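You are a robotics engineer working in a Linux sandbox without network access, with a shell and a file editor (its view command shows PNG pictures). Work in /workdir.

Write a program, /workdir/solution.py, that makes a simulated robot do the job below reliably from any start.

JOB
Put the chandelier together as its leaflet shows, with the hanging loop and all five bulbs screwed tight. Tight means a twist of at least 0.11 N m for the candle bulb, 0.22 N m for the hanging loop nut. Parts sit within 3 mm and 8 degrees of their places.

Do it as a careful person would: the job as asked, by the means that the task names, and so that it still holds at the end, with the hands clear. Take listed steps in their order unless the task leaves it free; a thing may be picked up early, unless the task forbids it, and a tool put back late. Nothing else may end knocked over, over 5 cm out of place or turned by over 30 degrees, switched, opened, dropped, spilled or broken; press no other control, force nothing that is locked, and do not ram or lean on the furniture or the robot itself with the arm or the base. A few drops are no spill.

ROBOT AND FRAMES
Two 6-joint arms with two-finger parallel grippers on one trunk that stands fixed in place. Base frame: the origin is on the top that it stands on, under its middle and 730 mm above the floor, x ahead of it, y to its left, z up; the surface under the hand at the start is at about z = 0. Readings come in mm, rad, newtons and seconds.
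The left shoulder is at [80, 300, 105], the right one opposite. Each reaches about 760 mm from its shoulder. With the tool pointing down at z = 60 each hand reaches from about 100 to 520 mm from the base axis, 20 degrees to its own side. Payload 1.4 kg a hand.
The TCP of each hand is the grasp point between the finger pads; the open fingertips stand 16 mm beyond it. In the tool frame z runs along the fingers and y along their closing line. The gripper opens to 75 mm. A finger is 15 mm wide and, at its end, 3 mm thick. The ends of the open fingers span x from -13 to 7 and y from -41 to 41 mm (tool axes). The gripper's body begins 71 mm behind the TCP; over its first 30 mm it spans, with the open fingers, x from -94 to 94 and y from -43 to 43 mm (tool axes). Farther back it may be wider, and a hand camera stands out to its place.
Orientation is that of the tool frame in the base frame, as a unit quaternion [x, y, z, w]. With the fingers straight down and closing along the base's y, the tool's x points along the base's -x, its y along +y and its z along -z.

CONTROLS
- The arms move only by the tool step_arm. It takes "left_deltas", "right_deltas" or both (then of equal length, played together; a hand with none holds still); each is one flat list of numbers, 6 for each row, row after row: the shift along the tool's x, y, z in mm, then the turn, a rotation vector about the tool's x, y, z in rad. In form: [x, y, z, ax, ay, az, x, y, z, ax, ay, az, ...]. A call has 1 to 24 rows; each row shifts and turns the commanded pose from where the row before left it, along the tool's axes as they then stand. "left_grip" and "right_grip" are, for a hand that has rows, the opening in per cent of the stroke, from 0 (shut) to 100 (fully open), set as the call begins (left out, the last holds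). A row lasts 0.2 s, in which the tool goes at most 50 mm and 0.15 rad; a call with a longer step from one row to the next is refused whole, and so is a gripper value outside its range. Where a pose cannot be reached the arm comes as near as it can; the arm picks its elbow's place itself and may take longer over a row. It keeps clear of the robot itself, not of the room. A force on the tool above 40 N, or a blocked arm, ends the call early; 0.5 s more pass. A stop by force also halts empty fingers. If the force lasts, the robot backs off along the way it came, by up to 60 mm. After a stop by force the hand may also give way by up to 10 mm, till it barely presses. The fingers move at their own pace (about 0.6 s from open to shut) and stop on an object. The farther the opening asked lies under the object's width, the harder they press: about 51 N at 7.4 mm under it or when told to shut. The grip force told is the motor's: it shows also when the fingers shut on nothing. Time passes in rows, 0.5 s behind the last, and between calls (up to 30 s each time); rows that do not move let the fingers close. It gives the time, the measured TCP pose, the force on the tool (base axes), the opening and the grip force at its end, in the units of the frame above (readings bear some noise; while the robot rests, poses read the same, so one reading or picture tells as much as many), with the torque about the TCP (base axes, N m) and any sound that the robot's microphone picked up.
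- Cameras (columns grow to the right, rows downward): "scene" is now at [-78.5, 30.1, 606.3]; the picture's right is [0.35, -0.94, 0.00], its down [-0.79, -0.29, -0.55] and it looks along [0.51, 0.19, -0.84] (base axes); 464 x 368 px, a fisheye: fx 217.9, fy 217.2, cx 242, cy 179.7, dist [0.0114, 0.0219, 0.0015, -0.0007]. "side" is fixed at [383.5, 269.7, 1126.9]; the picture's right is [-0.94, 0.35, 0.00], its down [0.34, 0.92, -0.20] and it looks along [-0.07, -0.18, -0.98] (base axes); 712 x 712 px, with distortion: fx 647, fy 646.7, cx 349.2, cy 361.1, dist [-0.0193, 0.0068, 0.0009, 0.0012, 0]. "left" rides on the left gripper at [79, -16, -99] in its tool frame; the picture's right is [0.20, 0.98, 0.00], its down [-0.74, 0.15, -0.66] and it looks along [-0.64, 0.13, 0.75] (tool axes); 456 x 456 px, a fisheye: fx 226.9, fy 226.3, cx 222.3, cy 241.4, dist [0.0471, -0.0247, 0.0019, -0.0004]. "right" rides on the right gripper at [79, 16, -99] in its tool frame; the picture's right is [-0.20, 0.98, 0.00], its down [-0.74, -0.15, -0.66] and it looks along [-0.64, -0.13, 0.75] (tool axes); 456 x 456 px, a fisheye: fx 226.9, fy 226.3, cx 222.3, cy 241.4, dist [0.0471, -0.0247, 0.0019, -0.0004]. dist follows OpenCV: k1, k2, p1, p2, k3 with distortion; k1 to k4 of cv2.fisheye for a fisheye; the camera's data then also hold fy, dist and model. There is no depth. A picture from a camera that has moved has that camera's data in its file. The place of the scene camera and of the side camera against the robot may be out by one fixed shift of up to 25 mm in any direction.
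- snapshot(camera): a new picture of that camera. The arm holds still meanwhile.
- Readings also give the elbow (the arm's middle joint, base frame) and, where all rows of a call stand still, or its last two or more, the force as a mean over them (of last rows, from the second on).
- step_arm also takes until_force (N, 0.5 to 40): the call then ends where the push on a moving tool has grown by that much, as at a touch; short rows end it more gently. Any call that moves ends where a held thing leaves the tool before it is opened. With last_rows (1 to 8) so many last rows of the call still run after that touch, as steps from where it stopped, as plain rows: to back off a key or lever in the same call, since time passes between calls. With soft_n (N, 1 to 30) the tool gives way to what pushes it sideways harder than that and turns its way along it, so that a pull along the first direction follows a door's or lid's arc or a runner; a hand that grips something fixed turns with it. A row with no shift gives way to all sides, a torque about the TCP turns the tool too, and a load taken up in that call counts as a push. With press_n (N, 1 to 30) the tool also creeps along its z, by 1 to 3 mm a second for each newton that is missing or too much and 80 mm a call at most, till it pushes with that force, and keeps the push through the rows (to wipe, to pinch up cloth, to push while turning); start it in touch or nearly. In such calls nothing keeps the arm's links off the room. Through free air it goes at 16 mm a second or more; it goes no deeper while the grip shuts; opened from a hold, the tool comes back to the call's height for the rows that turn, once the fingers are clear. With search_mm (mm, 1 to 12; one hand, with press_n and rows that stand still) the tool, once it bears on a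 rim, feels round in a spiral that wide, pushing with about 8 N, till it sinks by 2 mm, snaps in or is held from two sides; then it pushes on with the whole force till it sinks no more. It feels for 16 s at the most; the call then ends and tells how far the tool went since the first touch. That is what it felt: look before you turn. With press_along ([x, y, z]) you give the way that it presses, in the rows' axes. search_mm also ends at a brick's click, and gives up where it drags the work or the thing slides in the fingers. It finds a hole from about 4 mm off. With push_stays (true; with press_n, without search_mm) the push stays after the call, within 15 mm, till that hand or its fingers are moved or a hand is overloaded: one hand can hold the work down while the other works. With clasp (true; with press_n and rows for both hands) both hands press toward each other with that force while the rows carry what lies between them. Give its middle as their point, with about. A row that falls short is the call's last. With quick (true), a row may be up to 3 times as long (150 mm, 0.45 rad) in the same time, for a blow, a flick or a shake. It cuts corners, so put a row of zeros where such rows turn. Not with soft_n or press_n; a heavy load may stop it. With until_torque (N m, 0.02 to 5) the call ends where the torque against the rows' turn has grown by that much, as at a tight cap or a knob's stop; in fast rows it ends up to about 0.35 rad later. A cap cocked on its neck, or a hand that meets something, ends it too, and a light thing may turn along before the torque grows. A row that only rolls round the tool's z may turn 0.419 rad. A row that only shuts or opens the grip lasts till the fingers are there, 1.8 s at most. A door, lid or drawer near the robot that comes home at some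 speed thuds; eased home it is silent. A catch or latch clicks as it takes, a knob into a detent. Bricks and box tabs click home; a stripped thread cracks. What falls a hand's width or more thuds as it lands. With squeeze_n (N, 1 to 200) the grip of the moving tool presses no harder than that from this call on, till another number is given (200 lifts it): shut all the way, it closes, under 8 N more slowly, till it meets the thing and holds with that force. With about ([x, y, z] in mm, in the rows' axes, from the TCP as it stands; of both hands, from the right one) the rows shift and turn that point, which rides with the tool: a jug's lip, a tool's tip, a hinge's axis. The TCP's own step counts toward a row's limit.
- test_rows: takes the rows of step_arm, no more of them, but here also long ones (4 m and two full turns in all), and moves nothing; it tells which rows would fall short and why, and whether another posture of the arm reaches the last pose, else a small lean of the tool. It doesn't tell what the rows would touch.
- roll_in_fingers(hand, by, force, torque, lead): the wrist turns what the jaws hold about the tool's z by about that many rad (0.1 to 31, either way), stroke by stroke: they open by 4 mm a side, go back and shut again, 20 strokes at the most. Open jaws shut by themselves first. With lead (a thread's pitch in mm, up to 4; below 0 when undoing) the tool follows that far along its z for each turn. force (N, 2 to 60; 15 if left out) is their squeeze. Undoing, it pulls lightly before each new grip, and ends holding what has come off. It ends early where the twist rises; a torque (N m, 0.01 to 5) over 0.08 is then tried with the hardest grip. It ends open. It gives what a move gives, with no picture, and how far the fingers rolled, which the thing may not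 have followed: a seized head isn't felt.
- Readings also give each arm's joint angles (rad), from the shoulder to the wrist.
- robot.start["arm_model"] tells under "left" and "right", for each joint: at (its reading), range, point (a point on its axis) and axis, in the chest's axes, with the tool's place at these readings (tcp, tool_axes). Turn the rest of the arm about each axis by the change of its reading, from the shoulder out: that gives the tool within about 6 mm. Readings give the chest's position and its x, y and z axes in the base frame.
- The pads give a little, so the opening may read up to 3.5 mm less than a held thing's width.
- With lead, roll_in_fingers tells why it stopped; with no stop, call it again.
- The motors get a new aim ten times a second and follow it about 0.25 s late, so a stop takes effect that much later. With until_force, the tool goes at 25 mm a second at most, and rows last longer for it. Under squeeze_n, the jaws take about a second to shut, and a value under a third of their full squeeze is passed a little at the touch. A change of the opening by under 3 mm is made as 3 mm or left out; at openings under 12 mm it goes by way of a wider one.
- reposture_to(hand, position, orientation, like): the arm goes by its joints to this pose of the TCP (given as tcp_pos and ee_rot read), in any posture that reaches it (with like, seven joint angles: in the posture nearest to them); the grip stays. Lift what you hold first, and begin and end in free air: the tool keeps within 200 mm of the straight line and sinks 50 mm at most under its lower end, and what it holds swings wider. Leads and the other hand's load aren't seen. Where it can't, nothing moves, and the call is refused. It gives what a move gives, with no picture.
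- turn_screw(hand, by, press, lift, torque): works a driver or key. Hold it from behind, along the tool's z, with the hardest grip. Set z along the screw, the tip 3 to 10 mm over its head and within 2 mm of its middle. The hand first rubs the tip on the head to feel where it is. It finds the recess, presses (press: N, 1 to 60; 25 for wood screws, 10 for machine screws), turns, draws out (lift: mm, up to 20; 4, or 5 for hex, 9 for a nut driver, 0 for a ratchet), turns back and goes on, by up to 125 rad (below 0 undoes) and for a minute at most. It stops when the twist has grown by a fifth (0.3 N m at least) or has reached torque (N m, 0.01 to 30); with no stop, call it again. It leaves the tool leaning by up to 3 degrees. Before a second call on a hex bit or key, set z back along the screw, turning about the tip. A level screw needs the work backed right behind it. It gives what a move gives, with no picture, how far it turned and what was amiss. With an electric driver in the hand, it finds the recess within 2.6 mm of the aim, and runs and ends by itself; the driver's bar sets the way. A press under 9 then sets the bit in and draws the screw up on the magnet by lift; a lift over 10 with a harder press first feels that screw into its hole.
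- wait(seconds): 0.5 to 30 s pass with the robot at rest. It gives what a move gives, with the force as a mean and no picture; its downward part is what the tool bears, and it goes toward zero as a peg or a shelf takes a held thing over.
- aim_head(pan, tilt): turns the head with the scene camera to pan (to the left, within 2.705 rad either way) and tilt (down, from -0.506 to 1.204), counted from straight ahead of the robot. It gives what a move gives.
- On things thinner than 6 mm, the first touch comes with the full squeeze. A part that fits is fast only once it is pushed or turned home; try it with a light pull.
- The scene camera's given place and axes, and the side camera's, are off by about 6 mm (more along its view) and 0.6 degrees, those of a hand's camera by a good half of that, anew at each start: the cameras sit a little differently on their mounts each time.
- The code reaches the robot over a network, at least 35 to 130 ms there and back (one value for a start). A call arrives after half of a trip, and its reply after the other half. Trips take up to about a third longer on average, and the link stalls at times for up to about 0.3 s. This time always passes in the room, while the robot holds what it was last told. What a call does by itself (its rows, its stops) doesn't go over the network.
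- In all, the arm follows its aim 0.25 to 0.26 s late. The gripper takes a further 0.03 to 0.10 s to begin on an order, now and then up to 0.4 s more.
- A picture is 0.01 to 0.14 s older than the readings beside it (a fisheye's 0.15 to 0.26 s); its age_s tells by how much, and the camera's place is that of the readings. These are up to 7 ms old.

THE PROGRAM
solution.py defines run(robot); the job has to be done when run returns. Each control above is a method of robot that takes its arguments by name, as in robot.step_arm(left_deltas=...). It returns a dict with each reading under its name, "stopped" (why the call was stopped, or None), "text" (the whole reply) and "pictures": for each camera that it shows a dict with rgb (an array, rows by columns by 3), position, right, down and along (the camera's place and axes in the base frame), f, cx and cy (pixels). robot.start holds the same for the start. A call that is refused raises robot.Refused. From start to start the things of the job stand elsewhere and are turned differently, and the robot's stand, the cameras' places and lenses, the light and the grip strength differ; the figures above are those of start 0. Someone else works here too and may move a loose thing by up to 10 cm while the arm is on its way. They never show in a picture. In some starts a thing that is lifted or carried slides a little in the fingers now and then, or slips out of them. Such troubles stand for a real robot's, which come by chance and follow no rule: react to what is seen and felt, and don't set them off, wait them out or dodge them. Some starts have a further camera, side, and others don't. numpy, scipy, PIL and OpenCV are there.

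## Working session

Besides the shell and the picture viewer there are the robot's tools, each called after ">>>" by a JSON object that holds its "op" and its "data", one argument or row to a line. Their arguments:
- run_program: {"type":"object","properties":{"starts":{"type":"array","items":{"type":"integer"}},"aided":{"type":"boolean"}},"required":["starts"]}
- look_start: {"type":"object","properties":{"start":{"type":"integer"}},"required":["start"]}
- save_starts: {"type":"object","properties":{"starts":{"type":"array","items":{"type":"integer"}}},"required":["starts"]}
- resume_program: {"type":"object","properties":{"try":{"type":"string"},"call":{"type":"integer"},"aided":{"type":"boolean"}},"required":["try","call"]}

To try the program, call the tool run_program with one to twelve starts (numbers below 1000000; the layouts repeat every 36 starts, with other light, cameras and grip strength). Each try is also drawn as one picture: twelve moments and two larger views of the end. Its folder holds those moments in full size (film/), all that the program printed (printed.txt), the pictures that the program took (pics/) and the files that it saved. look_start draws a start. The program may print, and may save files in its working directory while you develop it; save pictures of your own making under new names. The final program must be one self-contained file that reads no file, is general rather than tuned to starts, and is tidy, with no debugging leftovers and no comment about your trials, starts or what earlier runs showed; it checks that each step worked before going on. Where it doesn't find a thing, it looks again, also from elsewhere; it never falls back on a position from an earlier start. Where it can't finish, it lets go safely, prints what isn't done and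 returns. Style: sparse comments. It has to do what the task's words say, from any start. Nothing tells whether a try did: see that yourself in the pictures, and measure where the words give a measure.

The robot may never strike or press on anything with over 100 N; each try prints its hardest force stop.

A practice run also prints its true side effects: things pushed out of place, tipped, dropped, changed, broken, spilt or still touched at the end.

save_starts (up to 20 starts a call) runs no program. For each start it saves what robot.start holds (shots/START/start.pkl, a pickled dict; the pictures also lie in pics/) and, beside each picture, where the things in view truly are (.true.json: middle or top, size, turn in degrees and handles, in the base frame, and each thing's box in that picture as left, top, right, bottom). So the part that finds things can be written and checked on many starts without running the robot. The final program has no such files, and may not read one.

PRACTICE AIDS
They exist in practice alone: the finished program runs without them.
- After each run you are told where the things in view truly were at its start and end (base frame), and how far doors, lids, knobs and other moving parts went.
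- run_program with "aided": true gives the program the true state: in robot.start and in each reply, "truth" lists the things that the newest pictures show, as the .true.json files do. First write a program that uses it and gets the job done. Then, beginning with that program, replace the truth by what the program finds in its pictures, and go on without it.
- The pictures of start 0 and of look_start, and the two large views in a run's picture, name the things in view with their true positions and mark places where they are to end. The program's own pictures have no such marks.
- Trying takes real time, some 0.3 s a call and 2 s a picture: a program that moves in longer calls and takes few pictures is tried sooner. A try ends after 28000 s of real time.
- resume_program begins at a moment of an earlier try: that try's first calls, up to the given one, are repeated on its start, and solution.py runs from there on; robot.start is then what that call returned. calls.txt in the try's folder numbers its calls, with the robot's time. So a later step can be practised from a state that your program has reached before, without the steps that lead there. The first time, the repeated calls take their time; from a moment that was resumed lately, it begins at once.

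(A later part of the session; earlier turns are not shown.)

```bash
cd /workdir; cat src/i_bench.py src/k_plan.py src/l_job.py src/m_run.py
```

```text
# ---------------------------------------------------------------- looking round

# Survey poses: reach from the shoulder, bearing toward the middle, height, tilt, roll and turn of the lean.
HIGH_VIEWS = [(230, 45, 290, 42, 0, 0), (330, 15, 300, 50, 0, 30), (330, 15, 300, 50, 75, 0), (330, 50, 310, 50, -50, -25)]
LOW_VIEWS = [(200, 60, 175, 12, 0, 0), (200, 20, 170, 5, 0, 0), (200, -20, 170, 5, 0, 0), (200, -55, 170, 5, 0, 0),
             (350, -20, 180, 18, 0, 0), (350, 10, 200, 25, 0, 0), (400, -10, 200, 30, 86, 0), (280, 10, 200, 20, -86, 0)]
FAR_VIEWS = [(430, 5, 220, 35, 0, 0), (430, -30, 200, 30, 0, 0), (420, 35, 320, 55, 0, 0)]
PARKED = [(220, -15, 280, 42, 0, 0), (220, -70, 280, 42, 0, 0)]


def survey_pose(side, reach, bearing, height, tilt, roll, lean):
    bearing, roll, lean = -SIDES[side] * np.radians([bearing, roll, lean])
    point = shoulder(side) * [1, 1, 0] + [reach * np.cos(bearing), reach * np.sin(bearing), height]
    return tool_pose(point, bearing + lean, np.radians(tilt), roll)


class Bench:
    """What the robot knows of the work top, and how it looks and gets about there."""

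    def __init__(self, robot):
        self.arms = {side: Arm(robot, side) for side in SIDES}
        self.est = Estimate(self.arms)
        self.frame, self.board = self.est.frame, self.est.board
        self.loose, self.furniture, self.stand = [], [], None
        for side in SIDES:
            view = View(robot.start["pictures"][side])
            self.tint(self.arms[side], view)
            self.est.find_mount(side, view)
        self.robot_things = [Thing(MAST, EYE, margin=8)] + [
            Thing(STAND, shift(shoulder(side) * [1, 1, 0]), margin=3) for side in SIDES]

    def other(self, arm):
        return self.arms["left" if arm.side == "right" else "right"]

    def things(self, arm=None, without=None):
        """All that an arm has to keep clear of."""
        out = self.robot_things + self.furniture + self.loose + list(self.est.mounted)
        if self.board in self.est.landmarks:
            out += [self.frame, *self.est.jig, *(Thing(shape, self.board.pose) for shape in NEIGHBOUR)]
        elif self.est.landmarks:
            out += [self.frame, *(Thing(shape, shift(self.frame.pose[:3, 3] - (25, 40, 0))) for shape in NEIGHBOUR)]
        if arm:
            out += self.other(arm).body(margin=22)
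        return [t for t in out if t is not without]

    def allow_touch(self, depth):
        """Lets the fingers graze the board and the loose parts."""
        for thing in (*self.loose, *self.est.jig):
            thing.margin = {"slab": -1.5 - depth, "peg": -depth / 4}.get(thing.kind, -depth)

    def cargo(self, arm):
        part = self.est.part
        return apply(inverse(arm.tool) @ part.pose, SKINS[part.kind][::2]) if self.est.holder == arm.side else ()

    def go(self, arm, tool, opening=None):
        """Takes the tool to a pose round all that is in the way."""
        goal, room = arm.joints(tool)
        if room < 0:
            raise Stuck("out of reach")
        self.make_room(arm, goal)
        route = arm.route(goal, self.things(arm), self.cargo(arm), opening)
        if route is None and self.park(self.other(arm), goal):
            route = arm.route(goal, self.things(arm), self.cargo(arm), opening)
        if route is None:
            raise Stuck("no free way")
        options = {} if opening is None else {arm.side + "_grip": 100 * opening / STROKE}
        if not arm.move(route, 30 if self.est.holder == arm.side else 42, **options):
            raise Stuck(arm.reply["stopped"] or "the arm fell short")
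        self.est.set()

    def make_room(self, arm, postures, margin=25):
        if arm.clearance(postures, self.other(arm).body(), table=False).min() < margin:
            self.park(self.other(arm), postures)

    @staticmethod
    def parking(arm, spot=PARKED[0]):
        return arm.joints(survey_pose(arm.side, *spot))[0]

    def park(self, arm, coming=()):
        """Takes an arm away from the other one and from the postures that this is coming to. Tells whether it moved."""
        other, goal = self.other(arm), self.parking(arm)
        if other.clearance(np.append(other.posture, coming), arm.body(goal), table=False).min() < AMPLE:
            goal = self.parking(arm, PARKED[1])
        route = abs(goal - arm.posture).max() > 0.15 and arm.route(goal, self.things(arm), self.cargo(arm))
        return bool(route) and arm.move(route)

    def snap(self, arm):
        view = arm.snap()
        view.other_arm = self.other(arm).body()
        self.est.travel(arm.side)
        self.est.pose_view(view)
        self.tint(arm, view)
        return view

    @staticmethod
    def tint(arm, view):
        """Gives a view its camera's colour of the work top."""
        if len(arm.woods) < 12 and (wood := view.wood_colour()) is not None:
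            arm.woods.append(wood)
        view.wood = np.median(arm.woods, 0) if arm.woods else USUAL_WOOD

    def track(self, view):
        """Takes in a picture. Tells whether it shows the followed part where it was thought to be."""
        est, others = self.est, self.loose + self.furniture

        def lacks(fit, shape, least, points):
            share, count = fit.support(shape)
            return share < least and count > points

        fit = est.trial(view, others)
        if lacks(fit, FRAME, 0.42, 100) or lacks(fit, BOARD, 0.2, 150):
            before = est.x.copy(), est.cov.copy()
            for remedy in range(3):
                est.doubt_arm(view.side, 5 * (remedy == 0))
                est.doubt(self.frame, 10 * (remedy == 1))
                if remedy == 2:
                    self.seek_frame(view)
                again = est.trial(view, others)
                note("retry", remedy, fit.support(FRAME), again.support(FRAME), fit.support(BOARD), again.support(BOARD))
                if again.support(FRAME)[0] > 0.45 or again.support()[0] > fit.support()[0] + 0.15:
                    fit = again
                    break
            else:
                est.cov = before[1]
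                est.set(before[0])
                est.pose_view(view)
                return False
        if est.part and lacks(fit, est.part.shape, 0.36 if est.part.kind == "loop" else 0.3, 25):
            before = est.cov.copy()
            est.doubt_part(*(((0.2, 0.2, 2), (0.01, 0.01, 0.35)) if est.holder == "frame" else (5, 0.25)))
            again = est.trial(view, others)
            note("retry part", fit.support(est.part.shape), again.support(est.part.shape))
            if lacks(again, est.part.shape, max(fit.support(est.part.shape)[0] + 0.13, 0.36), 25):
                est.cov = before
            else:
                fit = again
        est.accept(view, fit)
        record(self, view, fit)
        share = fit.support(est.part.shape)[0] if est.part else 0
        return share > 0.27 or share > 0.17 and coloured(est.part, [view], others) > 0.55

    def look(self, arm):
        return self.track(self.snap(arm))

    def seek_frame(self, view):
        plan = Plan([view], np.array([18.0, 45, 75, 110, 140]))
        spots = plan_points(0)
        allowed = (spots[..., 0] > 170) & (spots[..., 0] < 620) & (abs(spots[..., 1]) < 380)
        place = plan.best_place(FRAME, [BRONZE, BLACK], BOARD_TOP, np.arange(18) * np.pi / 45, allowed, (8, 20))
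        if self.frame in self.est.landmarks:
            known = self.est.x[Estimate.PLACES["frame"]][2]
            place[2] = known + wrap((place[2] - known) * 5) / 5
        self.est.put(self.frame, place, 20)
        self.stand = None

    def survey_views(self, poses, scatter=0.0):
        for arm in self.arms.values():
            for pose in poses:
                tool = survey_pose(arm.side, *(pose + scatter * RANDOM.normal(0, (25, 8, 4, 2, 8, 8))))
                q, room = arm.joints(tool)
                if room > 0.01 and arm.clearance(q, self.things(arm), STROKE)[0] > 20:
                    with suppress(Stuck):
                        self.go(arm, tool, STROKE)
                        yield self.snap(arm)
            self.park(arm)

    def recall(self, views):
        """Goes through earlier pictures again."""
        now = {side: (arm.q, arm.strain, arm.opening) for side, arm in self.arms.items()}
        for view in views:
            arm = self.arms[view.side]
            arm.q, arm.strain, arm.opening = view.state
            view.wood = np.median(arm.woods, 0)
            self.est.travel(view.side)
            self.track(view)
        for side, arm in self.arms.items():
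            arm.q, arm.strain, arm.opening = now[side]
            self.est.travel(side)

    def survey(self):
        """Calibrates the arms on the frame and the board, and finds the parts."""
        for arm in self.arms.values():
            raised = arm.joints(shift(0, 0, 25) @ arm.tool)[0]
            arm.move([raised, self.parking(arm)])
        views = []
        for view in itertools.chain(self.survey_views(HIGH_VIEWS), self.survey_views(LOW_VIEWS)):
            if not views:
                self.seek_frame(view)
            self.track(view)
            views.append(view)
        self.furniture = [find_leaflet(views, [self.frame])]
        self.furniture[0].margin = 10
        plan = Plan(views, np.array([24.0]), [self.frame])
        near = norm(plan_points(0) - self.frame.pose[:3, 3], axis=-1) < 200
        self.est.put(self.board, plan.best_place(BOARD, [PINE], BOARD_TOP, np.linspace(-0.3, 0.3, 31), near), 4)
        self.recall(views)
        self.find_loose(views, False)
        if len(self.loose) < sum(COUNTS.values()):
            self.take_stock(False)

    def take_stock(self, tumbled):
        """Looks over the work top anew for the parts that aren't on the frame."""
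        self.est.follow(None)
        views = list(self.survey_views(LOW_VIEWS + FAR_VIEWS, 1.0))
        self.recall(views)
        self.find_loose(views, tumbled)

    def find_loose(self, views, tumbled):
        """Keeps the loose parts that still show in these views, and searches for the others."""
        known = [self.frame, *self.furniture, *self.est.mounted]
        for part in list(self.loose):
            others = known + [p for p in self.loose if p is not part]
            score, found = best_fit(part.kind, [part.pose], nearest_views(views, part.centre, others, 4), others)
            part.pose = found.pose
            if score < 0.33:
                self.loose.remove(part)
        known += self.loose
        wanted = {kind: count - sum(t.kind == kind for t in known) for kind, count in COUNTS.items()}
        self.loose += find_parts(views, self.board, {k: n for k, n in wanted.items() if n > 0}, known, tumbled)


# ---------------------------------------------------------------- what to take next

EASY, DETOUR = 4.5, 2.5


class Planner:
    """Works out the next pick toward filling a seat."""

    def __init__(self, bench):
        self.bench, self.arms, self.things = bench, list(bench.arms.values()), bench.things()

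    def without(self, part):
        return [t for t in self.things if t is not part]

    def rests(self, part, shun=None):
        """Free places to put a part down, in each way that it can rest."""
        board, things = self.bench.board, self.without(part)
        spots = np.mgrid[180:561:20, -500:501:20, :1].reshape(3, -1).T.astype(float)
        high = on_board(board, spots, -45)
        spots[high, 2] = BOARD_TOP
        spots = spots[high | ~on_board(board, spots, 55) & on_board(board, spots, (200, 0))]
        others = [t for t in things + [shun] * bool(shun) if t.kind != "slab"]
        room = np.min([t.distance(spots + h * UP) for t in others for h in (10, 60)], 0)
        room = np.minimum(room, 110) - 0.02 * norm(spots - part.centre, axis=1)
        out = []
        for _ in range(8):
            spot = spots[room.argmax()]
            if room.max() < 50:
                break
            room[norm(spots - spot, axis=1) < 110] = 0
            for T, headings in attitudes(part.kind, False):
                count = 12 if T[2, 2] < 0.5 else min(len(headings), 4)
                out += [Seat(part.kind, board, inverse(board.pose) @ shift(spot) @ R @ T)
                        for R in turn(2, np.arange(count) * (np.pi / 6 if count > 4 else np.pi / 4))]
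        if part.kind == "bulb":
            holders = [Seat("bulb", board, shift(x, y, HOLDER_TOP - 11), 11) for x, y in PEGS[0][1]]
            out += [seat for seat in holders if all(t.distance(seat.pose(25)[:3, 3]) > 25 for t in self.bench.loose)]
        return out

    def taking(self, arm, kind, pose, things, onward):
        """The cost of each grip on a part at this pose, with what follows."""
        costs = [pick_efforts(arm, kind, T, things, onward < np.inf)[0].min(1) for T in flips(kind, pose)]
        return np.min(costs, 0) + onward

    def first_grips(self, part, things):
        return {arm: self.taking(arm, part.kind, part.pose, things, 0 * GRIPS[part.kind].costs) for arm in self.arms}

    def relay(self, part, onwards=None, shun=None):
        """The best way to put a part down elsewhere, given what each grip will cost from there."""
        kind, things, grips = part.kind, self.without(part), GRIPS[part.kind]
        first, options = self.first_grips(part, self.things), []
        for rest in self.rests(part, shun) if min(map(min, first.values())) < np.inf else []:
            lying = things + [Thing(part.shape, rest.pose())]
            later = min(self.taking(arm, kind, rest.pose(), lying, onward).min()
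                        for arm, onward in onwards.items()) if onwards else 0
            for arm, cost in first.items():
                if later + cost.min() < min((o[0] for o in options), default=np.inf) + 1:
                    placing = seat_efforts(arm, rest, grips.poses, grips.widths, things, cost[:, None] < np.inf)[0]
                    placing = placing.min(1) + later + 0.5 * (rest.local[2, 2] < 0.5)
                    options.append(((cost + placing).min(), arm, rest, placing))
        for cost, arm, rest, placing in sorted(options, key=lambda o: o[0])[:6]:
            if cost < np.inf and (pick := best_pick(arm, part, rest, self.things, placing)):
                pick.cost += DETOUR
                return pick
        return None

    def blocker(self, part):
        """The neighbour that is most in the way of gripping a part, if any is."""
        def cost_without(gone):
            return min(30, *map(min, self.first_grips(part, [t for t in self.things if t not in gone]).values()))

        gaps = {t: t.distance(apply(part.pose, SKINS[part.kind])).min() for t in self.bench.loose if t is not part}
        near = sorted((t for t in gaps if gaps[t] < 80), key=gaps.get)
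        return min(near, key=lambda t: cost_without([t])) if cost_without(near) < cost_without([]) - 3 else None

    def choose(self, seat, detours):
        """A pick for this seat; or, if that isn't easy, one that makes it easier. None if there is none."""
        parts, grips = [p for p in self.bench.loose if p.kind == seat.kind], GRIPS[seat.kind]
        onwards = {arm: seat_efforts(arm, seat, grips.poses, grips.widths, self.things)[0].min(1) for arm in self.arms}
        easy = min(map(min, onwards.values())) + EASY
        if easy == np.inf:
            return None
        best = cheapest(best_pick(arm, part, seat, self.things, onwards[arm]) for arm in self.arms for part in parts)
        if best and (best.cost < easy or not detours):
            return best
        for part in sorted(parts, key=lambda p: min(map(min, self.first_grips(p, self.things).values()))):
            best = cheapest([best, self.relay(part, onwards)])
            if best and best.cost < easy + DETOUR:
                return best
        for part in [best.part] if best else parts:
            if (other := self.blocker(part)) and (pick := self.relay(other, shun=part)):
                return pick if not best or pick.cost + 2 < best.cost else best
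        return best


# ---------------------------------------------------------------- the job

ATTEMPTS = 5
INSPECTED = ("foot", "vase", "ball", "neck", "loop")


class Job(Hands):

    def seats(self):
        """The places of the parts, in the leaflet's order."""
        out, z = [], HUB_TOP
        for kind in INSPECTED:
            out.append(Seat(kind, self.frame, shift(0, 0, z), STEM_TOP - z))
            z += SKINS[kind][:, 2].max()
        spots = [apply(turn(2, k * 0.4 * np.pi), (ARM_SPAN, 0, 0)) for k in range(5)]
        spots.sort(key=lambda p: -apply(self.frame.pose, p)[0])
        for kind, z in (("cup", COLLAR_TOP), ("sleeve", COLLAR_TOP + 2.7), ("bulb", SOCKET_TOP - 11)):
            out += [Seat(kind, self.frame, shift(x, y, z), SOCKET_TOP - z) for x, y, _ in spots]
        return out

    def close_ups(self, target):
        """Two pictures of a spot from different sides."""
        self.est.follow(None)
        arm, views = self.arms["left" if target[1] > 0 else "right"], []
        self.park(self.other(arm))
        for side in (-0.8, 0.8):
            across = apply(turn(2, side), unit((target - shoulder(arm.side)) * [1, 1, 0]))
            tool = vantage(arm, target + 10 * UP, across, self.things(arm), (120, 160, 220), (0.7, 1.2, 2))
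            if tool is not None:
                self.go(arm, tool, STROKE)
                views.append(self.snap(arm))
                self.track(views[-1])
        return views

    def inspect(self, part):
        """Makes out from close by how a part lies."""
        views, others = self.close_ups(part.centre), self.things(without=part)
        if not views:
            return
        score, found = make_out(part, views, others)
        note("inspect", part.kind, score, offset(part.pose, found.pose), np.degrees(np.arccos(found.axis[2])))
        if score < 0.22:
            self.loose.remove(part)
            raise Stuck(f"the {part.kind} isn't where it was")
        part.pose = found.pose

    def find_on(self, seat):
        """Looks whether a part is on its seat already, and if so follows it."""
        views = self.close_ups(apply(seat.pose(), SHAPES[seat.kind].centre))
        spins = turn(2, np.arange(4 if seat.kind == "loop" else 1) * np.pi / 4)
        poses = [seat.pose(height) @ R for height in np.arange(0, seat.depth, 7) for R in spins]
        score, part = best_fit(seat.kind, poses, views, self.things())
        note("find on", score, offset(seat.pose(), part.pose))
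        if score > 0.25 and norm(offset(seat.pose(), part.pose)[:2]) < 4:
            self.est.follow(part, "frame", 0.5, 0.02)
            return part
        return None

    def free_hands(self):
        """Puts down what is held and takes both hands out of the way."""
        est = self.est
        for arm in self.arms.values():
            if self.holds(arm):
                self.set_aside(arm)
        est.follow(None)
        for arm in self.arms.values():
            opening = max(arm.opening, min(arm.opening + 14, STROKE), 40)
            if arm.clearance(arm.posture, self.things(), opening)[0] < 20 or arm.grip == 0:
                self.let_go(arm, opening)
        for arm in self.arms.values():
            self.park(arm)

    def set_aside(self, arm):
        part = self.est.part
        hold = inverse(part.pose) @ arm.tool
        rests = {rest: seat_efforts(arm, rest, hold[None], arm.opening + 2, self.things())[0].min()
                 for rest in Planner(self).rests(part)}
        points = apply(part.pose, SKINS[part.kind])
        if lift := next((h for h in range(0, 150, 10) if self.frame.distance(points + h * UP).min() > 5), 0):
            self.slide(arm, shift(0, 0, lift) @ arm.tool, 10, False)
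        if not rests:
            raise Stuck("no place to put it down")
        self.put_down(arm, min(rests, key=rests.get))

    def leave(self):
        """Frees the hands; if that fails, lowers what is held as far as it goes and lets go there."""
        try:
            self.free_hands()
        except Stuck:
            for arm in filter(self.holds, self.arms.values()):
                qs, room = arm.joints(shift(0, 0, -np.arange(0, 400, 4)) @ arm.tool)
                free = (room > 0) & (arm.clearance(qs, self.things(arm), cargo=self.cargo(arm)) > 2)
                arm.move(qs[:max(free.argmin(), 1)], 15, False)
            self.est.follow(None)
            for arm in self.arms.values():
                arm.set_grip(STROKE)
                self.park(arm)

    def next_pick(self, seat, detours):
        parts = [p for p in self.loose if p.kind == seat.kind]
        if not parts:
            raise Stuck(f"no {seat.kind} in sight")
        if seat.kind in INSPECTED:
            self.inspect(parts[0])
        for depth in (0, 3, 6):
            self.allow_touch(depth)
            if pick := Planner(self).choose(seat, detours):
                note("PICK", pick.part.kind, pick.arm.side, pick.cost, "direct" if pick.seat is seat else "relay", depth,
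                     pick.part.centre, np.degrees(np.arctan2(-pick.hold[2, 0], -pick.hold[2, 2])))
                return pick
        raise Stuck("no way to grip it and put it on")

    def fetch(self, seat):
        """Gets a part onto a seat, by way of other places if need be."""
        for detours in (True, True, True, False, False):
            try:
                pick = self.next_pick(seat, detours)
                self.take(pick)
            finally:
                self.allow_touch(0)
            if pick.seat is seat:
                return self.mount(pick.arm, seat)
            self.put_down(pick.arm, pick.seat)
        raise Stuck("no good grip")

    def fill(self, seat):
        """Tells whether the seat could be filled."""
        for attempt in range(ATTEMPTS):
            try:
                if attempt:
                    self.free_hands()
                    if part := self.find_on(seat):
                        self.finish(part, seat)
                        return True
                    self.take_stock(True)
                self.fetch(seat)
                return True
            except Stuck as trouble:
                print(f"{seat.kind}: {trouble}")
                note("TROUBLE", trouble)
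        return False

    def finish(self, part, seat):
        """Brings home a part that is on its seat already."""
        if seat.screwed:
            return self.screw(None, seat)
        if self.height(seat) > 2.8:
            self.est.follow(None)
            self.loose.append(part)
            return self.fetch(seat)
        self.fix(part, seat)


def run(robot):
    job = Job(robot)
    job.survey()
    seats = job.seats()
    while seats and job.fill(seats[0]):
        seats.pop(0)
    job.leave()
    if seats:
        print("Not done:", ", ".join(f"{count} x {kind}" for kind, count in Counter(s.kind for s in seats).items()))
    else:
        print("The chandelier is put together.")
```

```bash
cd /workdir; cat src/j_hands.py
```

```text
# ---------------------------------------------------------------- taking, placing and screwing

STANDOFF = 42.0
FINE = np.array([0.35, 0.35, 1.0, 0.012, 0.012, 0.1])
COARSE = np.array([0.7, 0.7, 0.7, 0.03, 0.03, 0.03])

# How far aside a part may be when it is let into its seat.
LEEWAY = {"cup": 0.5, "sleeve": 0.5, "loop": 0.6, "bulb": 1.2}

# A moment that the joints' friction alone doesn't give, in N m.
RESISTING = 0.28


class Hands(Bench):

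    def slide(self, arm, tool, speed=15.0, free=True):
        """Takes the tool straight to a pose."""
        line = arm.line(tool)
        self.make_room(arm, line, 2)
        done = arm.move(line, speed, free)
        self.est.set()
        if not done:
            raise Stuck(arm.reply["stopped"] or "the arm fell short")

    def settle(self, part):
        """Stands a part exactly upright on the top under it if it nearly is. Tells whether it was."""
        points = apply(part.pose, SKINS[part.kind])
        over = on_board(self.board, points)
        ground = BOARD_TOP * over.any()
        if part.kind == "cup" and abs(points[:, 2].min() - ground - 8) < 3:
            ground += 8
        if abs(part.axis[2]) < 0.994 or over.any() != over.all() or abs(points[:, 2].min() - ground) > 4:
            return False
        axis = UP * np.sign(part.axis[2])
        part.pose = moved(part, part.pose, np.r_[0, 0, 0, np.cross(part.axis, axis)])
        part.pose = shift(0, 0, ground - apply(part.pose, SKINS[part.kind])[:, 2].min()) @ part.pose
        return True

    def close_in(self, arm, goal):
        """Corrects the open hand's pose by sight for as long as that helps. goal() gives the pose."""
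        last = np.inf
        for _ in range(4):
            self.look(arm)
            error = offset(arm.tool, goal())
            size = norm(error / COARSE)
            note("grasp error", error)
            if size < 2.2 or 4.5 > size > 0.85 * last or not arm.adjust(arm.tool[:3, 3], error, COARSE, False):
                break
            last = size

    def take(self, pick):
        """Picks a part up."""
        arm, part, est, grips = pick.arm, pick.part, self.est, GRIPS[pick.part.kind]
        part.pose = pick.pose
        est.follow(None)
        self.go(arm, shift(STANDOFF * pick.way_in) @ pick.pose @ pick.hold, pick.opening)
        est.follow(part, None, *(((2.5, 2.5, 0.5), 0.01) if self.settle(part) else (2.5, 0.1)))
        for distance in (14, 0):
            if not self.look(arm):
                raise Stuck(f"the {part.kind} isn't where it was")
            note("take", distance, offset(pick.pose, part.pose))
            pick.pose = part.pose
            if distance and not pick.find_ways(self.things()):
                raise Stuck("no room to grip")
            self.slide(arm, shift(distance * pick.way_in) @ part.pose @ pick.hold, free=distance > 0)
        self.close_in(arm, lambda: part.pose @ pick.hold)
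        arm.set_grip(0, grips.squeeze)
        note("width", arm.opening, pick.width)
        if abs(arm.opening - pick.width + 1) > 4:
            raise Stuck("the grip missed")
        self.loose.remove(part)
        part.pose = shift(-arm.tool[:3, 1] * apply(inverse(arm.tool) @ part.pose, part.shape.centre)[1]) @ part.pose
        est.follow(part, arm.side, 1.0, 0.06)
        self.slide(arm, shift(STANDOFF * pick.way_up) @ arm.tool)
        self.check_hold(arm, [arm])
        note("in hand", untwist(inverse(pick.hold) @ inverse(part.pose) @ arm.tool))

    def holds(self, arm):
        return self.est.holder == arm.side and arm.opening > GRIPS[self.est.part.kind].widths.min() - 10

    def check_hold(self, arm, eyes):
        if not any([self.look(eye) for eye in eyes]) or not self.holds(arm):
            raise Stuck(f"the {self.est.part.kind} has slipped")

    def let_go(self, arm, opening):
        """Opens the fingers and draws them back."""
        arm.set_grip(opening)
        way, _ = way_out(arm, arm.tool, self.things(), opening)
        self.slide(arm, shift(STANDOFF * way) @ arm.tool, 20)

    def watch(self, arm, target, tools):
        """Posts the other camera where it sees what this arm's own can't. Gives the arms that then see the target."""
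        other = self.other(arm)
        sight = target - (tools[0] @ arm.mount)[:3, 3]
        things = self.things() + [t for q in arm.joints(np.array(tools))[0] for t in arm.body(q, 8)]
        tool = vantage(other, target, unit(np.cross(UP, sight)), things + arm.body(margin=8))
        route = tool is not None and other.route(other.joints(tool)[0], self.things(other))
        if not route:
            self.park(other)
            return [arm]
        if norm(offset(other.tool, tool)) > 1:
            other.move(route)
        note("watch", norm(target - (tool @ other.mount)[:3, 3]))
        return [other, arm]

    def misfit(self, goal):
        """The shift and turn that bring the followed part to a pose, apart from a turn about its axis."""
        part = self.est.part
        return np.r_[goal[:3, 3] - part.pose[:3, 3], np.cross(part.axis, goal[:3, 2])]

    def height(self, seat):
        return -self.misfit(seat.pose())[2]

    def bring(self, arm, goal, speed, free):
        """Takes the held part straight to a pose."""
        part = self.est.part
        self.slide(arm, nudged(part.pose, self.misfit(goal)) @ inverse(part.pose) @ arm.tool, speed, free)

    def enter(self, arm, eyes, seat):
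        """Lines the held part up with the mouth of its seat and lets it in."""
        est, pushes, tries, dither = self.est, 0, 0, EYE
        for _ in range(36):
            self.check_hold(arm, eyes)
            error = self.misfit(dither @ seat.mouth)
            height, aside, lean = -error[2], norm(error[:2]), norm(error[3:])
            note("enter", error[:3], error[3:5] * 1000, est.x[72:75])
            if height < (-1.3 if seat.kind == "bulb" else -2.3) and aside < 2.5:
                return
            tries += height < 5
            lined_up = height < 5 and aside < LEEWAY.get(seat.kind, 0.9) + 0.05 * tries and lean < 0.035 + 0.004 * tries
            if pushes == 1 or lined_up and not pushes:
                pushes += 1
                self.bring(arm, dither @ seat.pose(seat.depth - 5.5), 8, False)
                est.doubt_part(0.5, 0.03)
                est.doubt(self.frame, 0.5)
                continue
            if pushes:
                pushes, tries, dither = 0, 0, shift(*RANDOM.normal(0, 0.3, 2), 0)
            if height > 12:
                self.bring(arm, seat.pose(seat.depth + 7), 15, True)
            else:
                goal = dither @ seat.pose(seat.depth + np.clip(height, 2, 3))
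                tries += 3 * (not arm.adjust(est.part.pose[:3, 3], self.misfit(goal), FINE, height > 1.5))
            est.doubt_part(0.05, 0.002)
            est.doubt(self.frame, 0.02)
        raise Stuck("it doesn't go in")

    def put_on(self, arm, seat):
        """Carries the held part to its seat and lowers it; gives the arms that watch."""
        est, part = self.est, self.est.part
        hold = inverse(part.pose) @ arm.tool
        cost, release = (x[0] for x in seat_efforts(arm, seat, hold[None], arm.opening + 2, self.things()))
        k = cost.argmin()
        if cost[k] == np.inf:
            raise Stuck("it is held the wrong way")
        tools = [seat.pose(height) @ HEADINGS[k] @ hold for height in (seat.depth + 20, release[k])]
        note("put on", cost[k], "release", release[k])
        self.go(arm, tools[0])
        est.doubt_part(0.4, 0.02)
        eyes = self.watch(arm, seat.mouth[:3, 3], tools) if seat.base is self.frame else [arm]
        if not seat.depth:
            self.check_hold(arm, eyes)
            self.bring(arm, seat.pose(-1), 8, False)
            return eyes
        self.enter(arm, eyes, seat)
        height = seat.depth
        while height > release[k] + 4:
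            height = max(release[k], height - 45)
            self.bring(arm, seat.pose(height), 10, False)
            est.doubt_part(0.5, 0.03)
            est.doubt(self.frame, 1.0)
            seen = [self.look(eye) for eye in eyes]
            note("lower", height, self.misfit(seat.pose(height)) * [1, 1, 1, 1e3, 1e3, 0], seen, est.x[72:75])
        return eyes

    def put_down(self, arm, rest):
        est, part = self.est, self.est.part
        self.put_on(arm, rest)
        est.follow(None)
        self.loose.append(part)
        self.let_go(arm, widened(arm.opening + 2, WIDE))
        est.follow(part, None, 2.5, 0.15)
        if not self.look(arm):
            raise Stuck(f"the {part.kind} has rolled away")
        note("put down", offset(rest.pose(), part.pose))
        est.follow(None)

    def mount(self, arm, seat):
        """Puts the held part on the frame and sees that it has come home."""
        est, part = self.est, self.est.part
        eyes = self.put_on(arm, seat)
        if seat.screwed:
            return self.screw(arm, seat)
        self.fix(part, seat)
        self.let_go(arm, widened(arm.opening + 2, NARROW + 2))
        del est.mounted[part]
        est.doubt(self.frame, 1.0)
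        est.follow(part, "frame", (0.6, 0.6, 1.5), 0.03)
        seen = [self.look(eye) for eye in eyes]
        note("seated", self.misfit(seat.pose()), seen)
        if not any(seen) or norm(self.misfit(seat.pose())[:3]) > 2.8:
            raise Stuck("it hasn't come home")
        self.fix(part, seat)

    def fix(self, part, seat):
        self.est.follow(None)
        self.est.mounted[part] = seat.local @ turn(2, seat.spin(part))
        self.est.set()

    def swings(self, arm, seat, tilts, headings):
        """Tool poses for turning the followed part."""
        return seat.pose(max(self.height(seat), 0)) @ turn(2, headings) @ hold_at(THREADS[seat.kind].grip, tilts)

    def best_swing(self, arm, seat):
        """The longest clockwise stroke that an arm has on the followed part: its angle, tilt and first heading."""
        tilts, headings = np.radians(np.arange(20, 76, 5)), np.arange(72) * np.pi / 36
        tools = self.swings(arm, seat, tilts[:, None], headings)
        cost = effort(arm, tools, self.things() + self.other(arm).body(self.parking(self.other(arm))), 52)
        angles = swing_counts(cost < 4) * np.pi / 36
        if seat.kind == "loop":
            # The fingers have to meet either the nut or both sides of the ring.
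            angles[abs(abs(tools[..., :3, 1] @ self.est.part.pose[:3, 0]) - 0.56) < 0.23] = 0
        i, j = np.unravel_index((angles - 0.12 * np.minimum(cost, 99) - 0.1 * abs(tilts[:, None] - 0.85)).argmax(), cost.shape)
        return angles[i, j], tilts[i], headings[j]

    def regrip(self, arm, seat, may_swap):
        """Takes a new hold for turning; gives the arm that has it."""
        est, opening = self.est, 54
        options = {a: self.best_swing(a, seat) for a in self.arms.values() if a is arm or may_swap}
        new = max(options, key=lambda a: options[a][0] * (1.35 if a is arm else 1))
        angle, tilt, heading = options[new]
        note("regrip", new.side, np.degrees(options[new]))
        if angle < 0.3:
            raise Stuck("no room to turn it")
        way = None
        if arm:
            arm.set_grip(opening)
            self.thread_on(seat, 0)
            now = inverse(seat.pose()) @ arm.tool
            first = np.arctan2(-now[2, 0], -now[2, 2]), heading - (heading - np.arctan2(-now[0, 1], now[1, 1]) + 1.5) % (2 * np.pi) + 1.5
            way = self.swings(arm, seat, *np.linspace(first, (tilt, heading), 20).T)
        if new is arm and effort(arm, way[2:], self.things(arm), opening).max() < np.inf:
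            arm.move(arm.joints(way)[0], 13)
        else:
            tool = self.swings(new, seat, tilt, heading)
            self.loose.append(est.part)
            try:
                if arm:
                    self.let_go(arm, opening)
                self.park(self.other(new))
                way, _ = way_out(new, tool, self.things(), opening)
                self.go(new, shift(STANDOFF * way) @ tool, opening)
            finally:
                self.loose.remove(est.part)
            for distance in (14, 0):
                self.look(new)
                self.slide(new, shift(distance * way) @ self.swings(new, seat, tilt, heading))
        est.doubt(self.frame, 0.5)
        self.close_in(new, lambda: self.swings(new, seat, tilt, heading))
        new.set_grip(0, self.squeeze(seat))
        note("width", new.opening)
        if new.opening < 15:
            raise Stuck(f"the {seat.kind} has come off")
        return new

    def squeeze(self, seat):
        return THREADS[seat.kind].squeeze if self.height(seat) < 3 else GRIPS[seat.kind].squeeze

    def room_to_turn(self, arm, seat):
        axis, angles = seat.pose(), np.arange(1, 40) * 0.08
        cost = effort(arm, axis @ turn(2, -angles) @ inverse(axis) @ arm.tool, self.things(arm), arm.opening + 4)
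        return 0.08 * np.argmax(np.r_[cost, 99] > 6)

    def thread_on(self, seat, turned):
        """Reckons where the followed part is on its thread after a turn."""
        part, thread, height = self.est.part, THREADS[seat.kind], self.height(seat)
        height = min(max(height - thread.lead * turned, min(height, 0)), thread.start)
        part.pose = seat.pose(height) @ turn(2, seat.spin(part) - turned)
        self.est.follow(part, "frame", (0.25, 0.25, 0.4), (0.012, 0.012, 0.15))

    def stroke(self, arm, seat, angle, speed, sink, steer=0, **options):
        """Turns the gripped part clockwise. Gives the moment read at the end, or None if it was stopped."""
        start, before, axis = arm.tool, self.frame.pose, seat.pose()
        share = np.linspace(0, 1, int(angle / 0.12) + 2)[1:]
        drift = np.outer(share, steer - THREADS[seat.kind].lead * angle * UP) - sink * UP
        tools = shift(drift) @ axis @ turn(2, -angle * share) @ inverse(axis) @ start
        done = arm.move(arm.joints(tools)[0], speed, False, **options)
        turned = -offset(start, arm.tool)[5]
        self.thread_on(seat, turned)
        self.est.doubt(self.frame, 3.0)
        seen = self.look(arm)
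        note("stroke", done, "%.0f/%.0f" % (np.degrees(turned), np.degrees(angle)), "height", self.height(seat), "dragged",
             -np.degrees(offset(before, self.frame.pose)[5]), seen, self.misfit(seat.pose())[:2], self.est.x[72:75], arm.reply[arm.side + "_moment"][2], arm.opening)
        return arm.reply[arm.side + "_moment"][2] if done else None

    def screw(self, arm, seat):
        """Turns the followed part home and tightens it. arm holds it, if any does."""
        est, thread = self.est, THREADS[seat.kind]
        self.thread_on(seat, 0)
        if arm:
            self.park(self.other(arm))
        if self.stand is None:
            self.stand = self.frame.pose
        first, total, moment, slips = self.height(seat), 0.0, 0.0, 0
        while slips < 3 and (moment or 0) < thread.tight:
            room = self.room_to_turn(arm, seat) if arm and arm.opening > 15 else 0
            if room < 0.25:
                arm = self.regrip(arm, seat, arm is None or total > 2.5)
                room = max(self.room_to_turn(arm, seat), 0.25)
            height, counted, stood = self.height(seat), first - thread.lead * total, self.frame.pose
            if counted < height - 5:
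                raise Stuck("the thread doesn't take")
            free = (np.clip(counted, height - 1.5, height) - thread.near) / thread.lead
            if free > 0.3 and moment is not None and moment < RESISTING:
                # The soft arm drags the frame about, so each stroke leans back toward where it stood.
                angle, strayed = min(room, free), offset(self.stand @ seat.local, seat.pose())[:3]
                steer = -strayed * angle / max(4, norm(strayed) / 2.5)
                moment = self.stroke(arm, seat, angle, 13, 0.5 if total else 1.5, steer, until_torque=0.45)
            else:
                if arm.squeeze < self.squeeze(seat):
                    arm.set_grip(0, self.squeeze(seat))
                angle = min(room, 0.22 if (moment or 0) > RESISTING else 0.33)
                moment = self.stroke(arm, seat, angle, 3, thread.press + 8 * slips)
                slips += (moment or 0) > RESISTING and offset(self.frame.pose, stood)[5] > 0.05
            total += angle
        if self.height(seat) > 2.8:
            raise Stuck("it jams on its thread")
        self.fix(est.part, seat)
        self.let_go(arm, 54)
```

```bash
cd /workdir; cat dev/mk.sh dev/hooks.py dev/r_full.py dev/r_a.py dev/rep.py dev/sol.py dev/ed.py dev/show.py dev/big.py
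```

```text
#!/bin/sh
# dev build: source + hooks + the given run() file
cd /workdir && cat src/*.py dev/hooks.py dev/r_full.py "$1" > solution.py && python3 -m py_compile solution.py && rm -rf __pycache__
# development hooks: appended after the source
import pickle,io,time,os,sys
np.set_printoptions(precision=2,suppress=True,linewidth=170)
LOG=dict(calls=0,views=0,clock=0,t0=time.process_time())
def note(*a):
    def f(x):
        if isinstance(x,(float,np.floating)): return '%.2f'%x
        if isinstance(x,tuple): return '('+' '.join(map(f,x))+')'
        return str(x)
    line=' '.join([f"[{LOG['calls']} {LOG['clock']:.0f}s]",*map(f,a)])
    with open('log.txt','a') as out: print(line,file=out)
    if a[0] in ('FAILED',): print(line,flush=True)
def _static():
    out={}
    def add(name,s):
        out[name]=s
        if isinstance(s,Group):
            for i,(m,_,_) in enumerate(s.members): add(f'{name}.{i}',m)
    for k,v in list(globals().items()):
        if isinstance(v,(Lathe,Tube,Block,Group)) and k.isupper(): add(k,v)
    for k,v in SHAPES.items(): add('S'+k,v)
    for k,v in FINGERS.items(): add(f'F{k}',v)
    return out
STATIC=_static(); IDS={id(v):k for k,v in STATIC.items()}
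class _P(pickle.Pickler):
    def persistent_id(s,o):
        if isinstance(o,Proxy): return 'robot'
        if isinstance(o,type) and globals().get(o.__name__) is o and o.__module__==Thing.__module__: return 'C:'+o.__name__
        return IDS.get(id(o))
def dump(o,path):
    with open(path,'wb') as f: _P(f).dump(o)
def undump(path,robot=None):
    class U(pickle.Unpickler):
        def persistent_load(s,k): return robot if k=='robot' else globals()[k[2:]] if k.startswith('C:') else STATIC[k]
    with open(path,'rb') as f: return U(f).load()
def slim(view):
    v=View.__new__(View); v.__dict__={k:x for k,x in view.__dict__.items() if k!='chances'}; return v
def start_no(): return int(os.getcwd().split('start')[-1].split('_')[0])
def record(bench,view,fit):
    if not LOG.get('save'): return
    est=bench.est; LOG['views']+=1; n=LOG['calls']
    v=slim(view); v.rgb=cv2.imencode('.png',view.rgb)[1]
    sup={k:fit.support(s) for k,s in (('frame',FRAME),('board',BOARD),('part',est.part.shape if est.part else HUB))}
    with open('views.pkl','ab') as f: _P(f).dump(dict(n=n,view=v,part=est.part,frame=est.frame,mounted=list(est.mounted),loose=bench.loose,sup=sup,x=est.x))
class Proxy:
    def __init__(s,robot): s._r=robot; s.start=robot.start; s.Refused=robot.Refused
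    def __getattr__(s,name):
        f=getattr(s._r,name)
        def call(**k):
            r=f(**k); LOG['calls']+=1; LOG['clock']=r.get('clock',LOG['clock'])
            if name!='snapshot':
                with open('texts.txt','a') as out: print(LOG['calls'],name,{a:b for a,b in k.items() if 'deltas' not in a},r.get('text'),file=out)
            if r.get('stopped'): note('STOPPED',name,r['stopped'])
            for l in r.get('text','').splitlines():
                if name!='snapshot' and not l.startswith(('left_','right_','clock','chest','head')) and 'joints allow' not in l and not l.startswith('stop'): note('TEXT',l[:200])
            return r
        return call
def _key(r): return '%.1f %s'%(r['clock'],np.round(r['right_joint angles'][:2]+r['left_joint angles'][:2],2).tolist())
def checkpoint(job,label=''):
    for a in job.arms.values(): a.reply={k:v for k,v in a.reply.items() if k!='pictures'}
    dump(job,f"ck_{LOG['calls']}.pkl"); note('checkpoint',label,'cpu %.0f'%(time.process_time()-LOG['t0']))
def resume(robot,*options):
    """options: (run, call, clock); the one whose clock fits is taken"""
    run,call,_=min(options,key=lambda o:abs(o[2]-robot.start['clock'])); print('resumed',run,call,robot.start['clock'])
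    LOG['calls']=call; b=undump(f'/workdir/runs/{run}/ck_{call}.pkl',robot)
    fixup(b,run)
    return b
def fixup(b,run):
    b.__dict__.setdefault('stand',None)
    for a in b.arms.values(): a.__dict__.setdefault('unsure',np.zeros(6,bool)); a.__dict__.setdefault('squeeze',200)
    if int(run[:3])<20:
        for p in b.loose:
            if p.kind=='loop': p.pose=p.pose@turn(2,-np.pi/2)
        for k,t in enumerate(b.est.jig): t.kind='peg' if k else 'slab'
    return b
_move=Arm.move
def _traced(self,postures,speed=40.0,free=True,**o):
    p0,a0,b0=self.posture,self.aim.copy(),self.band.copy(); n=LOG['calls']; r=_move(self,postures,speed,free,**o); g=np.array(postures[-1])
    e=offset(self.base@forward(self.side,g),self.tool); f=lambda x:' '.join('%5.0f'%v for v in x*1000)
    with open('moves.txt','a') as out: print('%4d %s v%2.0f %s| q %s | go %s | miss %s | lag %s | band %s | mm %s'%(LOG['calls'],self.side[0],speed,'F' if free else 'c',' '.join('%5.2f'%v for v in g),f(g-p0),f(self.posture-g),f(self.aim-self.q),' '.join('%2.0f'%v for v in b0*1000),e[:3].round(1)),self.reply.get(self.side+'_ft_force'),file=out)
    return r
Arm.move=_traced
def work(b,first=0,only=None,limit=1e9):
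    dead=set()
    for k,seat in enumerate(b.order):
        if k<first or only and k not in only or (seat.kind in INSPECTED and 'column' in dead) or k>=10 and k%5 in dead: continue
        if LOG['clock']>limit: break
        b.at=k; checkpoint(b,'SEAT %d %s'%(k,seat.kind))
        if not b.fill(seat):
            note('FAILED',k,seat.kind); dead.add('column' if seat.kind in INSPECTED else k%5)
            b.leave()
            if len(dead)>1: break
    b.leave(); checkpoint(b,'END')
def guarded(robot,f):
    import traceback
    robot=Proxy(robot); LOG['save']=True
    try: f(robot)
    except Exception:
        traceback.print_exc(file=sys.stdout,limit=-3); note('CRASH',traceback.format_exc())
def fresh(robot):
    b=Job(robot); b.survey(); b.order=b.seats(); note('found',{k:n for k in COUNTS if (n:=sum(p.kind==k for p in b.loose))!=COUNTS[k]}); return b
def run(robot):
    global ATTEMPTS; ATTEMPTS=3
    guarded(robot,lambda r: work(fresh(r)))
from sol import *
import truth as TR
from data import frame_truth
NAMES={'brass drip cup':'cup','candle sleeve':'sleeve','brass column foot':'foot','wooden column vase':'vase','green column ball':'ball','brass column neck':'neck','candle bulb':'bulb'}
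def report(start,parts,tol=6):
    for t in TR.things(start%36):
        k=NAMES.get(t['name'])
        if k is None: continue
        c=[p for p in parts if p.kind==k]
        if not c: print('   MISSING',k); continue
        p=min(c,key=lambda p:norm(p.centre-t['centre'])); e=p.centre-t['centre']; tl=np.degrees(np.arccos(p.axis[2]))
        if norm(e)>tol or min(abs(tl-t['tilt']),abs(180-tl-t['tilt']) if k in('ball','sleeve') else 99)>4: print('   off',k,e.round(1),t['centre'],round(tl),t['tilt'])
    print('  counts',{k:n for k in COUNTS if (n:=sum(p.kind==k for p in parts))!=COUNTS[k]})
def last_ck(run,start):
    d=rundir(run,start); return undump(max(glob.glob(d+'/ck_*.pkl'),key=lambda f:int(f.split('_')[-1][:-4])))
if __name__=='__main__':
    for d in sorted(glob.glob(f'/workdir/runs/{int(sys.argv[1]):03d}_*')):
        s=int(d.split('start')[-1]); b=last_ck(sys.argv[1],s); print(s,b.est.x[72:75],frame_truth(s)); report(s,b.loose)
        print('  ',' '.join('%d:%s%.2f/%.2f'%(r['n'],r['view'].side[0],r['sup']['frame'][0],r['sup']['board'][0]) for r in records(sys.argv[1],s)))
        for c in SIDES: print('  ',c,(b.arms[c].errors[ZERO]*1000).round(),(b.arms[c].band*1000).round())
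import glob,pickle,sys,time
sys.path.insert(0,'/workdir/dev')
_src=''.join(open(f).read() for f in sorted(glob.glob('/workdir/src/*.py')))+'\n'+open('/workdir/dev/hooks.py').read()
open('/workdir/dev/_all.py','w').write(_src)
exec(compile(_src,'/workdir/dev/_all.py','exec'))
from util import montage,bright,rundir,log
np.set_printoptions(precision=2,suppress=True,linewidth=170)
def draw(view,things,centre=None,half=None,size=450,others=(),gamma=.7,flip=True,spacing=3.0,colours=None):
    if centre is None: c=np.array([228.,228]); half=228
    else:
        c=view.project(np.asarray(centre,float)); half=half/norm(centre-view.eye)*227
    s=size/(2*half); sg=-1 if flip else 1
    M=np.array([[sg*s,0,size/2-sg*s*c[0]],[0,sg*s,size/2-sg*s*c[1]]])
    im=bright(cv2.warpAffine(view.rgb,M,(size,size),flags=cv2.INTER_CUBIC),gamma)
    for k,t in enumerate(things):
        p,n,cr,f=outline_in(view,t,others,spacing)
        for u,x in zip(view.project(p)@M[:,:2].T+M[:,2],cr):
            cv2.circle(im,tuple(np.rint(u*8).astype(int)),8 if size>1.5*2*half else 4,(colours[k] if colours else (0,255,255) if x else (255,0,0)),-1,cv2.LINE_AA,3)
    return im
def records(run,start=None):
    out=[]
    with open(rundir(run,start)+'/views.pkl','rb') as f:
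        class U(pickle.Unpickler):
            def persistent_load(s,k): return globals()[k[2:]] if k.startswith('C:') else STATIC[k]
        while True:
            try: out.append(U(f).load())
            except EOFError: return out
def opened(r):
    v=r['view']
    if v.rgb.ndim<3: v.rgb=cv2.imdecode(v.rgb,1)
    return v
def sub(path,*pairs):
    path='/workdir/src/'+path+'.py' if '/' not in path else path
    s=open(path).read()
    for a,b in pairs:
        assert s.count(a)==1,(path,a,s.count(a))
        s=s.replace(a,b)
    open(path,'w').write(s)
from rep import *
# show.py run start first last [half]
run,start,a,b=map(int,sys.argv[1:5]); half=float(sys.argv[5]) if len(sys.argv)>5 else 70
R=[r for r in records(run,start) if a<=r['n']<=b]; ims=[]; lab=[]
for r in R:
    v=opened(r); p=r['part']; th=[r['frame']]+[p]*bool(p); o=th+r['mounted']+r['loose']
    ims.append(draw(v,th,p.centre if p and half else None,half,size=320,others=o,spacing=4)); lab.append('%d %s f%.2f p%.2f'%(r['n'],v.side[0],r['sup']['frame'][0],r['sup']['part'][0]))
montage(ims,min(5,len(ims)),'a',labels=lab)
from rep import *
# big.py half run:start:n ...
half=float(sys.argv[1]); ims=[]; lab=[]
for a in sys.argv[2:]:
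    run,start,n=map(int,a.split(':')); r=[r for r in records(run,start) if r['n']==n][-1]
    v=opened(r); p=r['part']; th=[r['frame']]+[p]*bool(p); o=th+r['mounted']+r['loose']
    size=600; c=v.project(p.centre); h=half/norm(p.centre-v.eye)*227; s=size/(2*h)
    M=np.array([[-s,0,size/2+s*c[0]],[0,-s,size/2+s*c[1]]]); im=bright(cv2.warpAffine(v.rgb,M,(size,size),flags=cv2.INTER_CUBIC),.7)
    for t in th:
        P,N,cr,f=outline_in(v,t,o,2.5)
        for u in v.project(P)@M[:,:2].T+M[:,2]: cv2.circle(im,tuple(np.rint(u*8).astype(int)),10,(0,255,0),-1,cv2.LINE_AA,3)
    ims.append(im); lab.append(a)
montage(ims,min(3,len(ims)),'a',labels=lab)
```

```bash
cd /workdir; ls -la runs/*/views.pkl 2>/dev/null | awk '{print $5/1e6, $9}'; df -h /workdir | tail -1; du -sh runs shots; nproc; free -g; ls dev | tr '\n' ' '
```

```text
13.3309 runs/011_start0/views.pkl
12.6727 runs/011_start1/views.pkl
20.9239 runs/012_start0/views.pkl
15.8923 runs/012_start2/views.pkl
10.2502 runs/013_start0/views.pkl
2.53177 runs/014_start0/views.pkl
3.15662 runs/015_start0/views.pkl
15.462 runs/017_start0/views.pkl
4.06728 runs/018_start0/views.pkl
15.4325 runs/019_start10/views.pkl
15.1767 runs/019_start11/views.pkl
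15.1286 runs/019_start12/views.pkl
16.6531 runs/019_start13/views.pkl
14.2652 runs/019_start2/views.pkl
15.0931 runs/019_start3/views.pkl
16.3482 runs/019_start4/views.pkl
14.4002 runs/019_start5/views.pkl
15.7068 runs/019_start6/views.pkl
15.8848 runs/019_start7/views.pkl
15.6408 runs/019_start8/views.pkl
14.47 runs/019_start9/views.pkl
22.8103 runs/021_start15/views.pkl
32.3301 runs/021_start20/views.pkl
/dev/vda        252G  2.4G   79G   3% /
559M	runs
188M	shots
2
               total        used        free      shared  buff/cache   available
Mem:               3           0           3           0           0           3
Swap:              0           0           0
__pycache__ _all.py ba.py big.py cam.py data.py ed.py ex.py fake.py fiterr.py hooks.py kin.py mk.sh plot.py r_a.py r_col.py r_exp.py r_full.py r_survey.py r_thread.py r_thread2.py refit.py rep.py replay.py shapefit.py show.py sol.py strokes.py t1.py t10.py t11.py t12.py t13.py t14.py t15.py t16.py t17.py t18.py t19.py t2.py t20.py t21.py t22.py t23.py t24.py t25.py t3.py t30.py t31.py t32.py t33.py t34.py t35.py t36.py t37.py t38.py t39.py t4.py t40.py t41.py t42.py t43.py t44.py t45.py t46.py t47.py t48.py t49.py t5.py t50.py t51.py t52.py t53.py t54.py t6.py t7.py t8.py t9.py tight.py truth.py util.py 
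```

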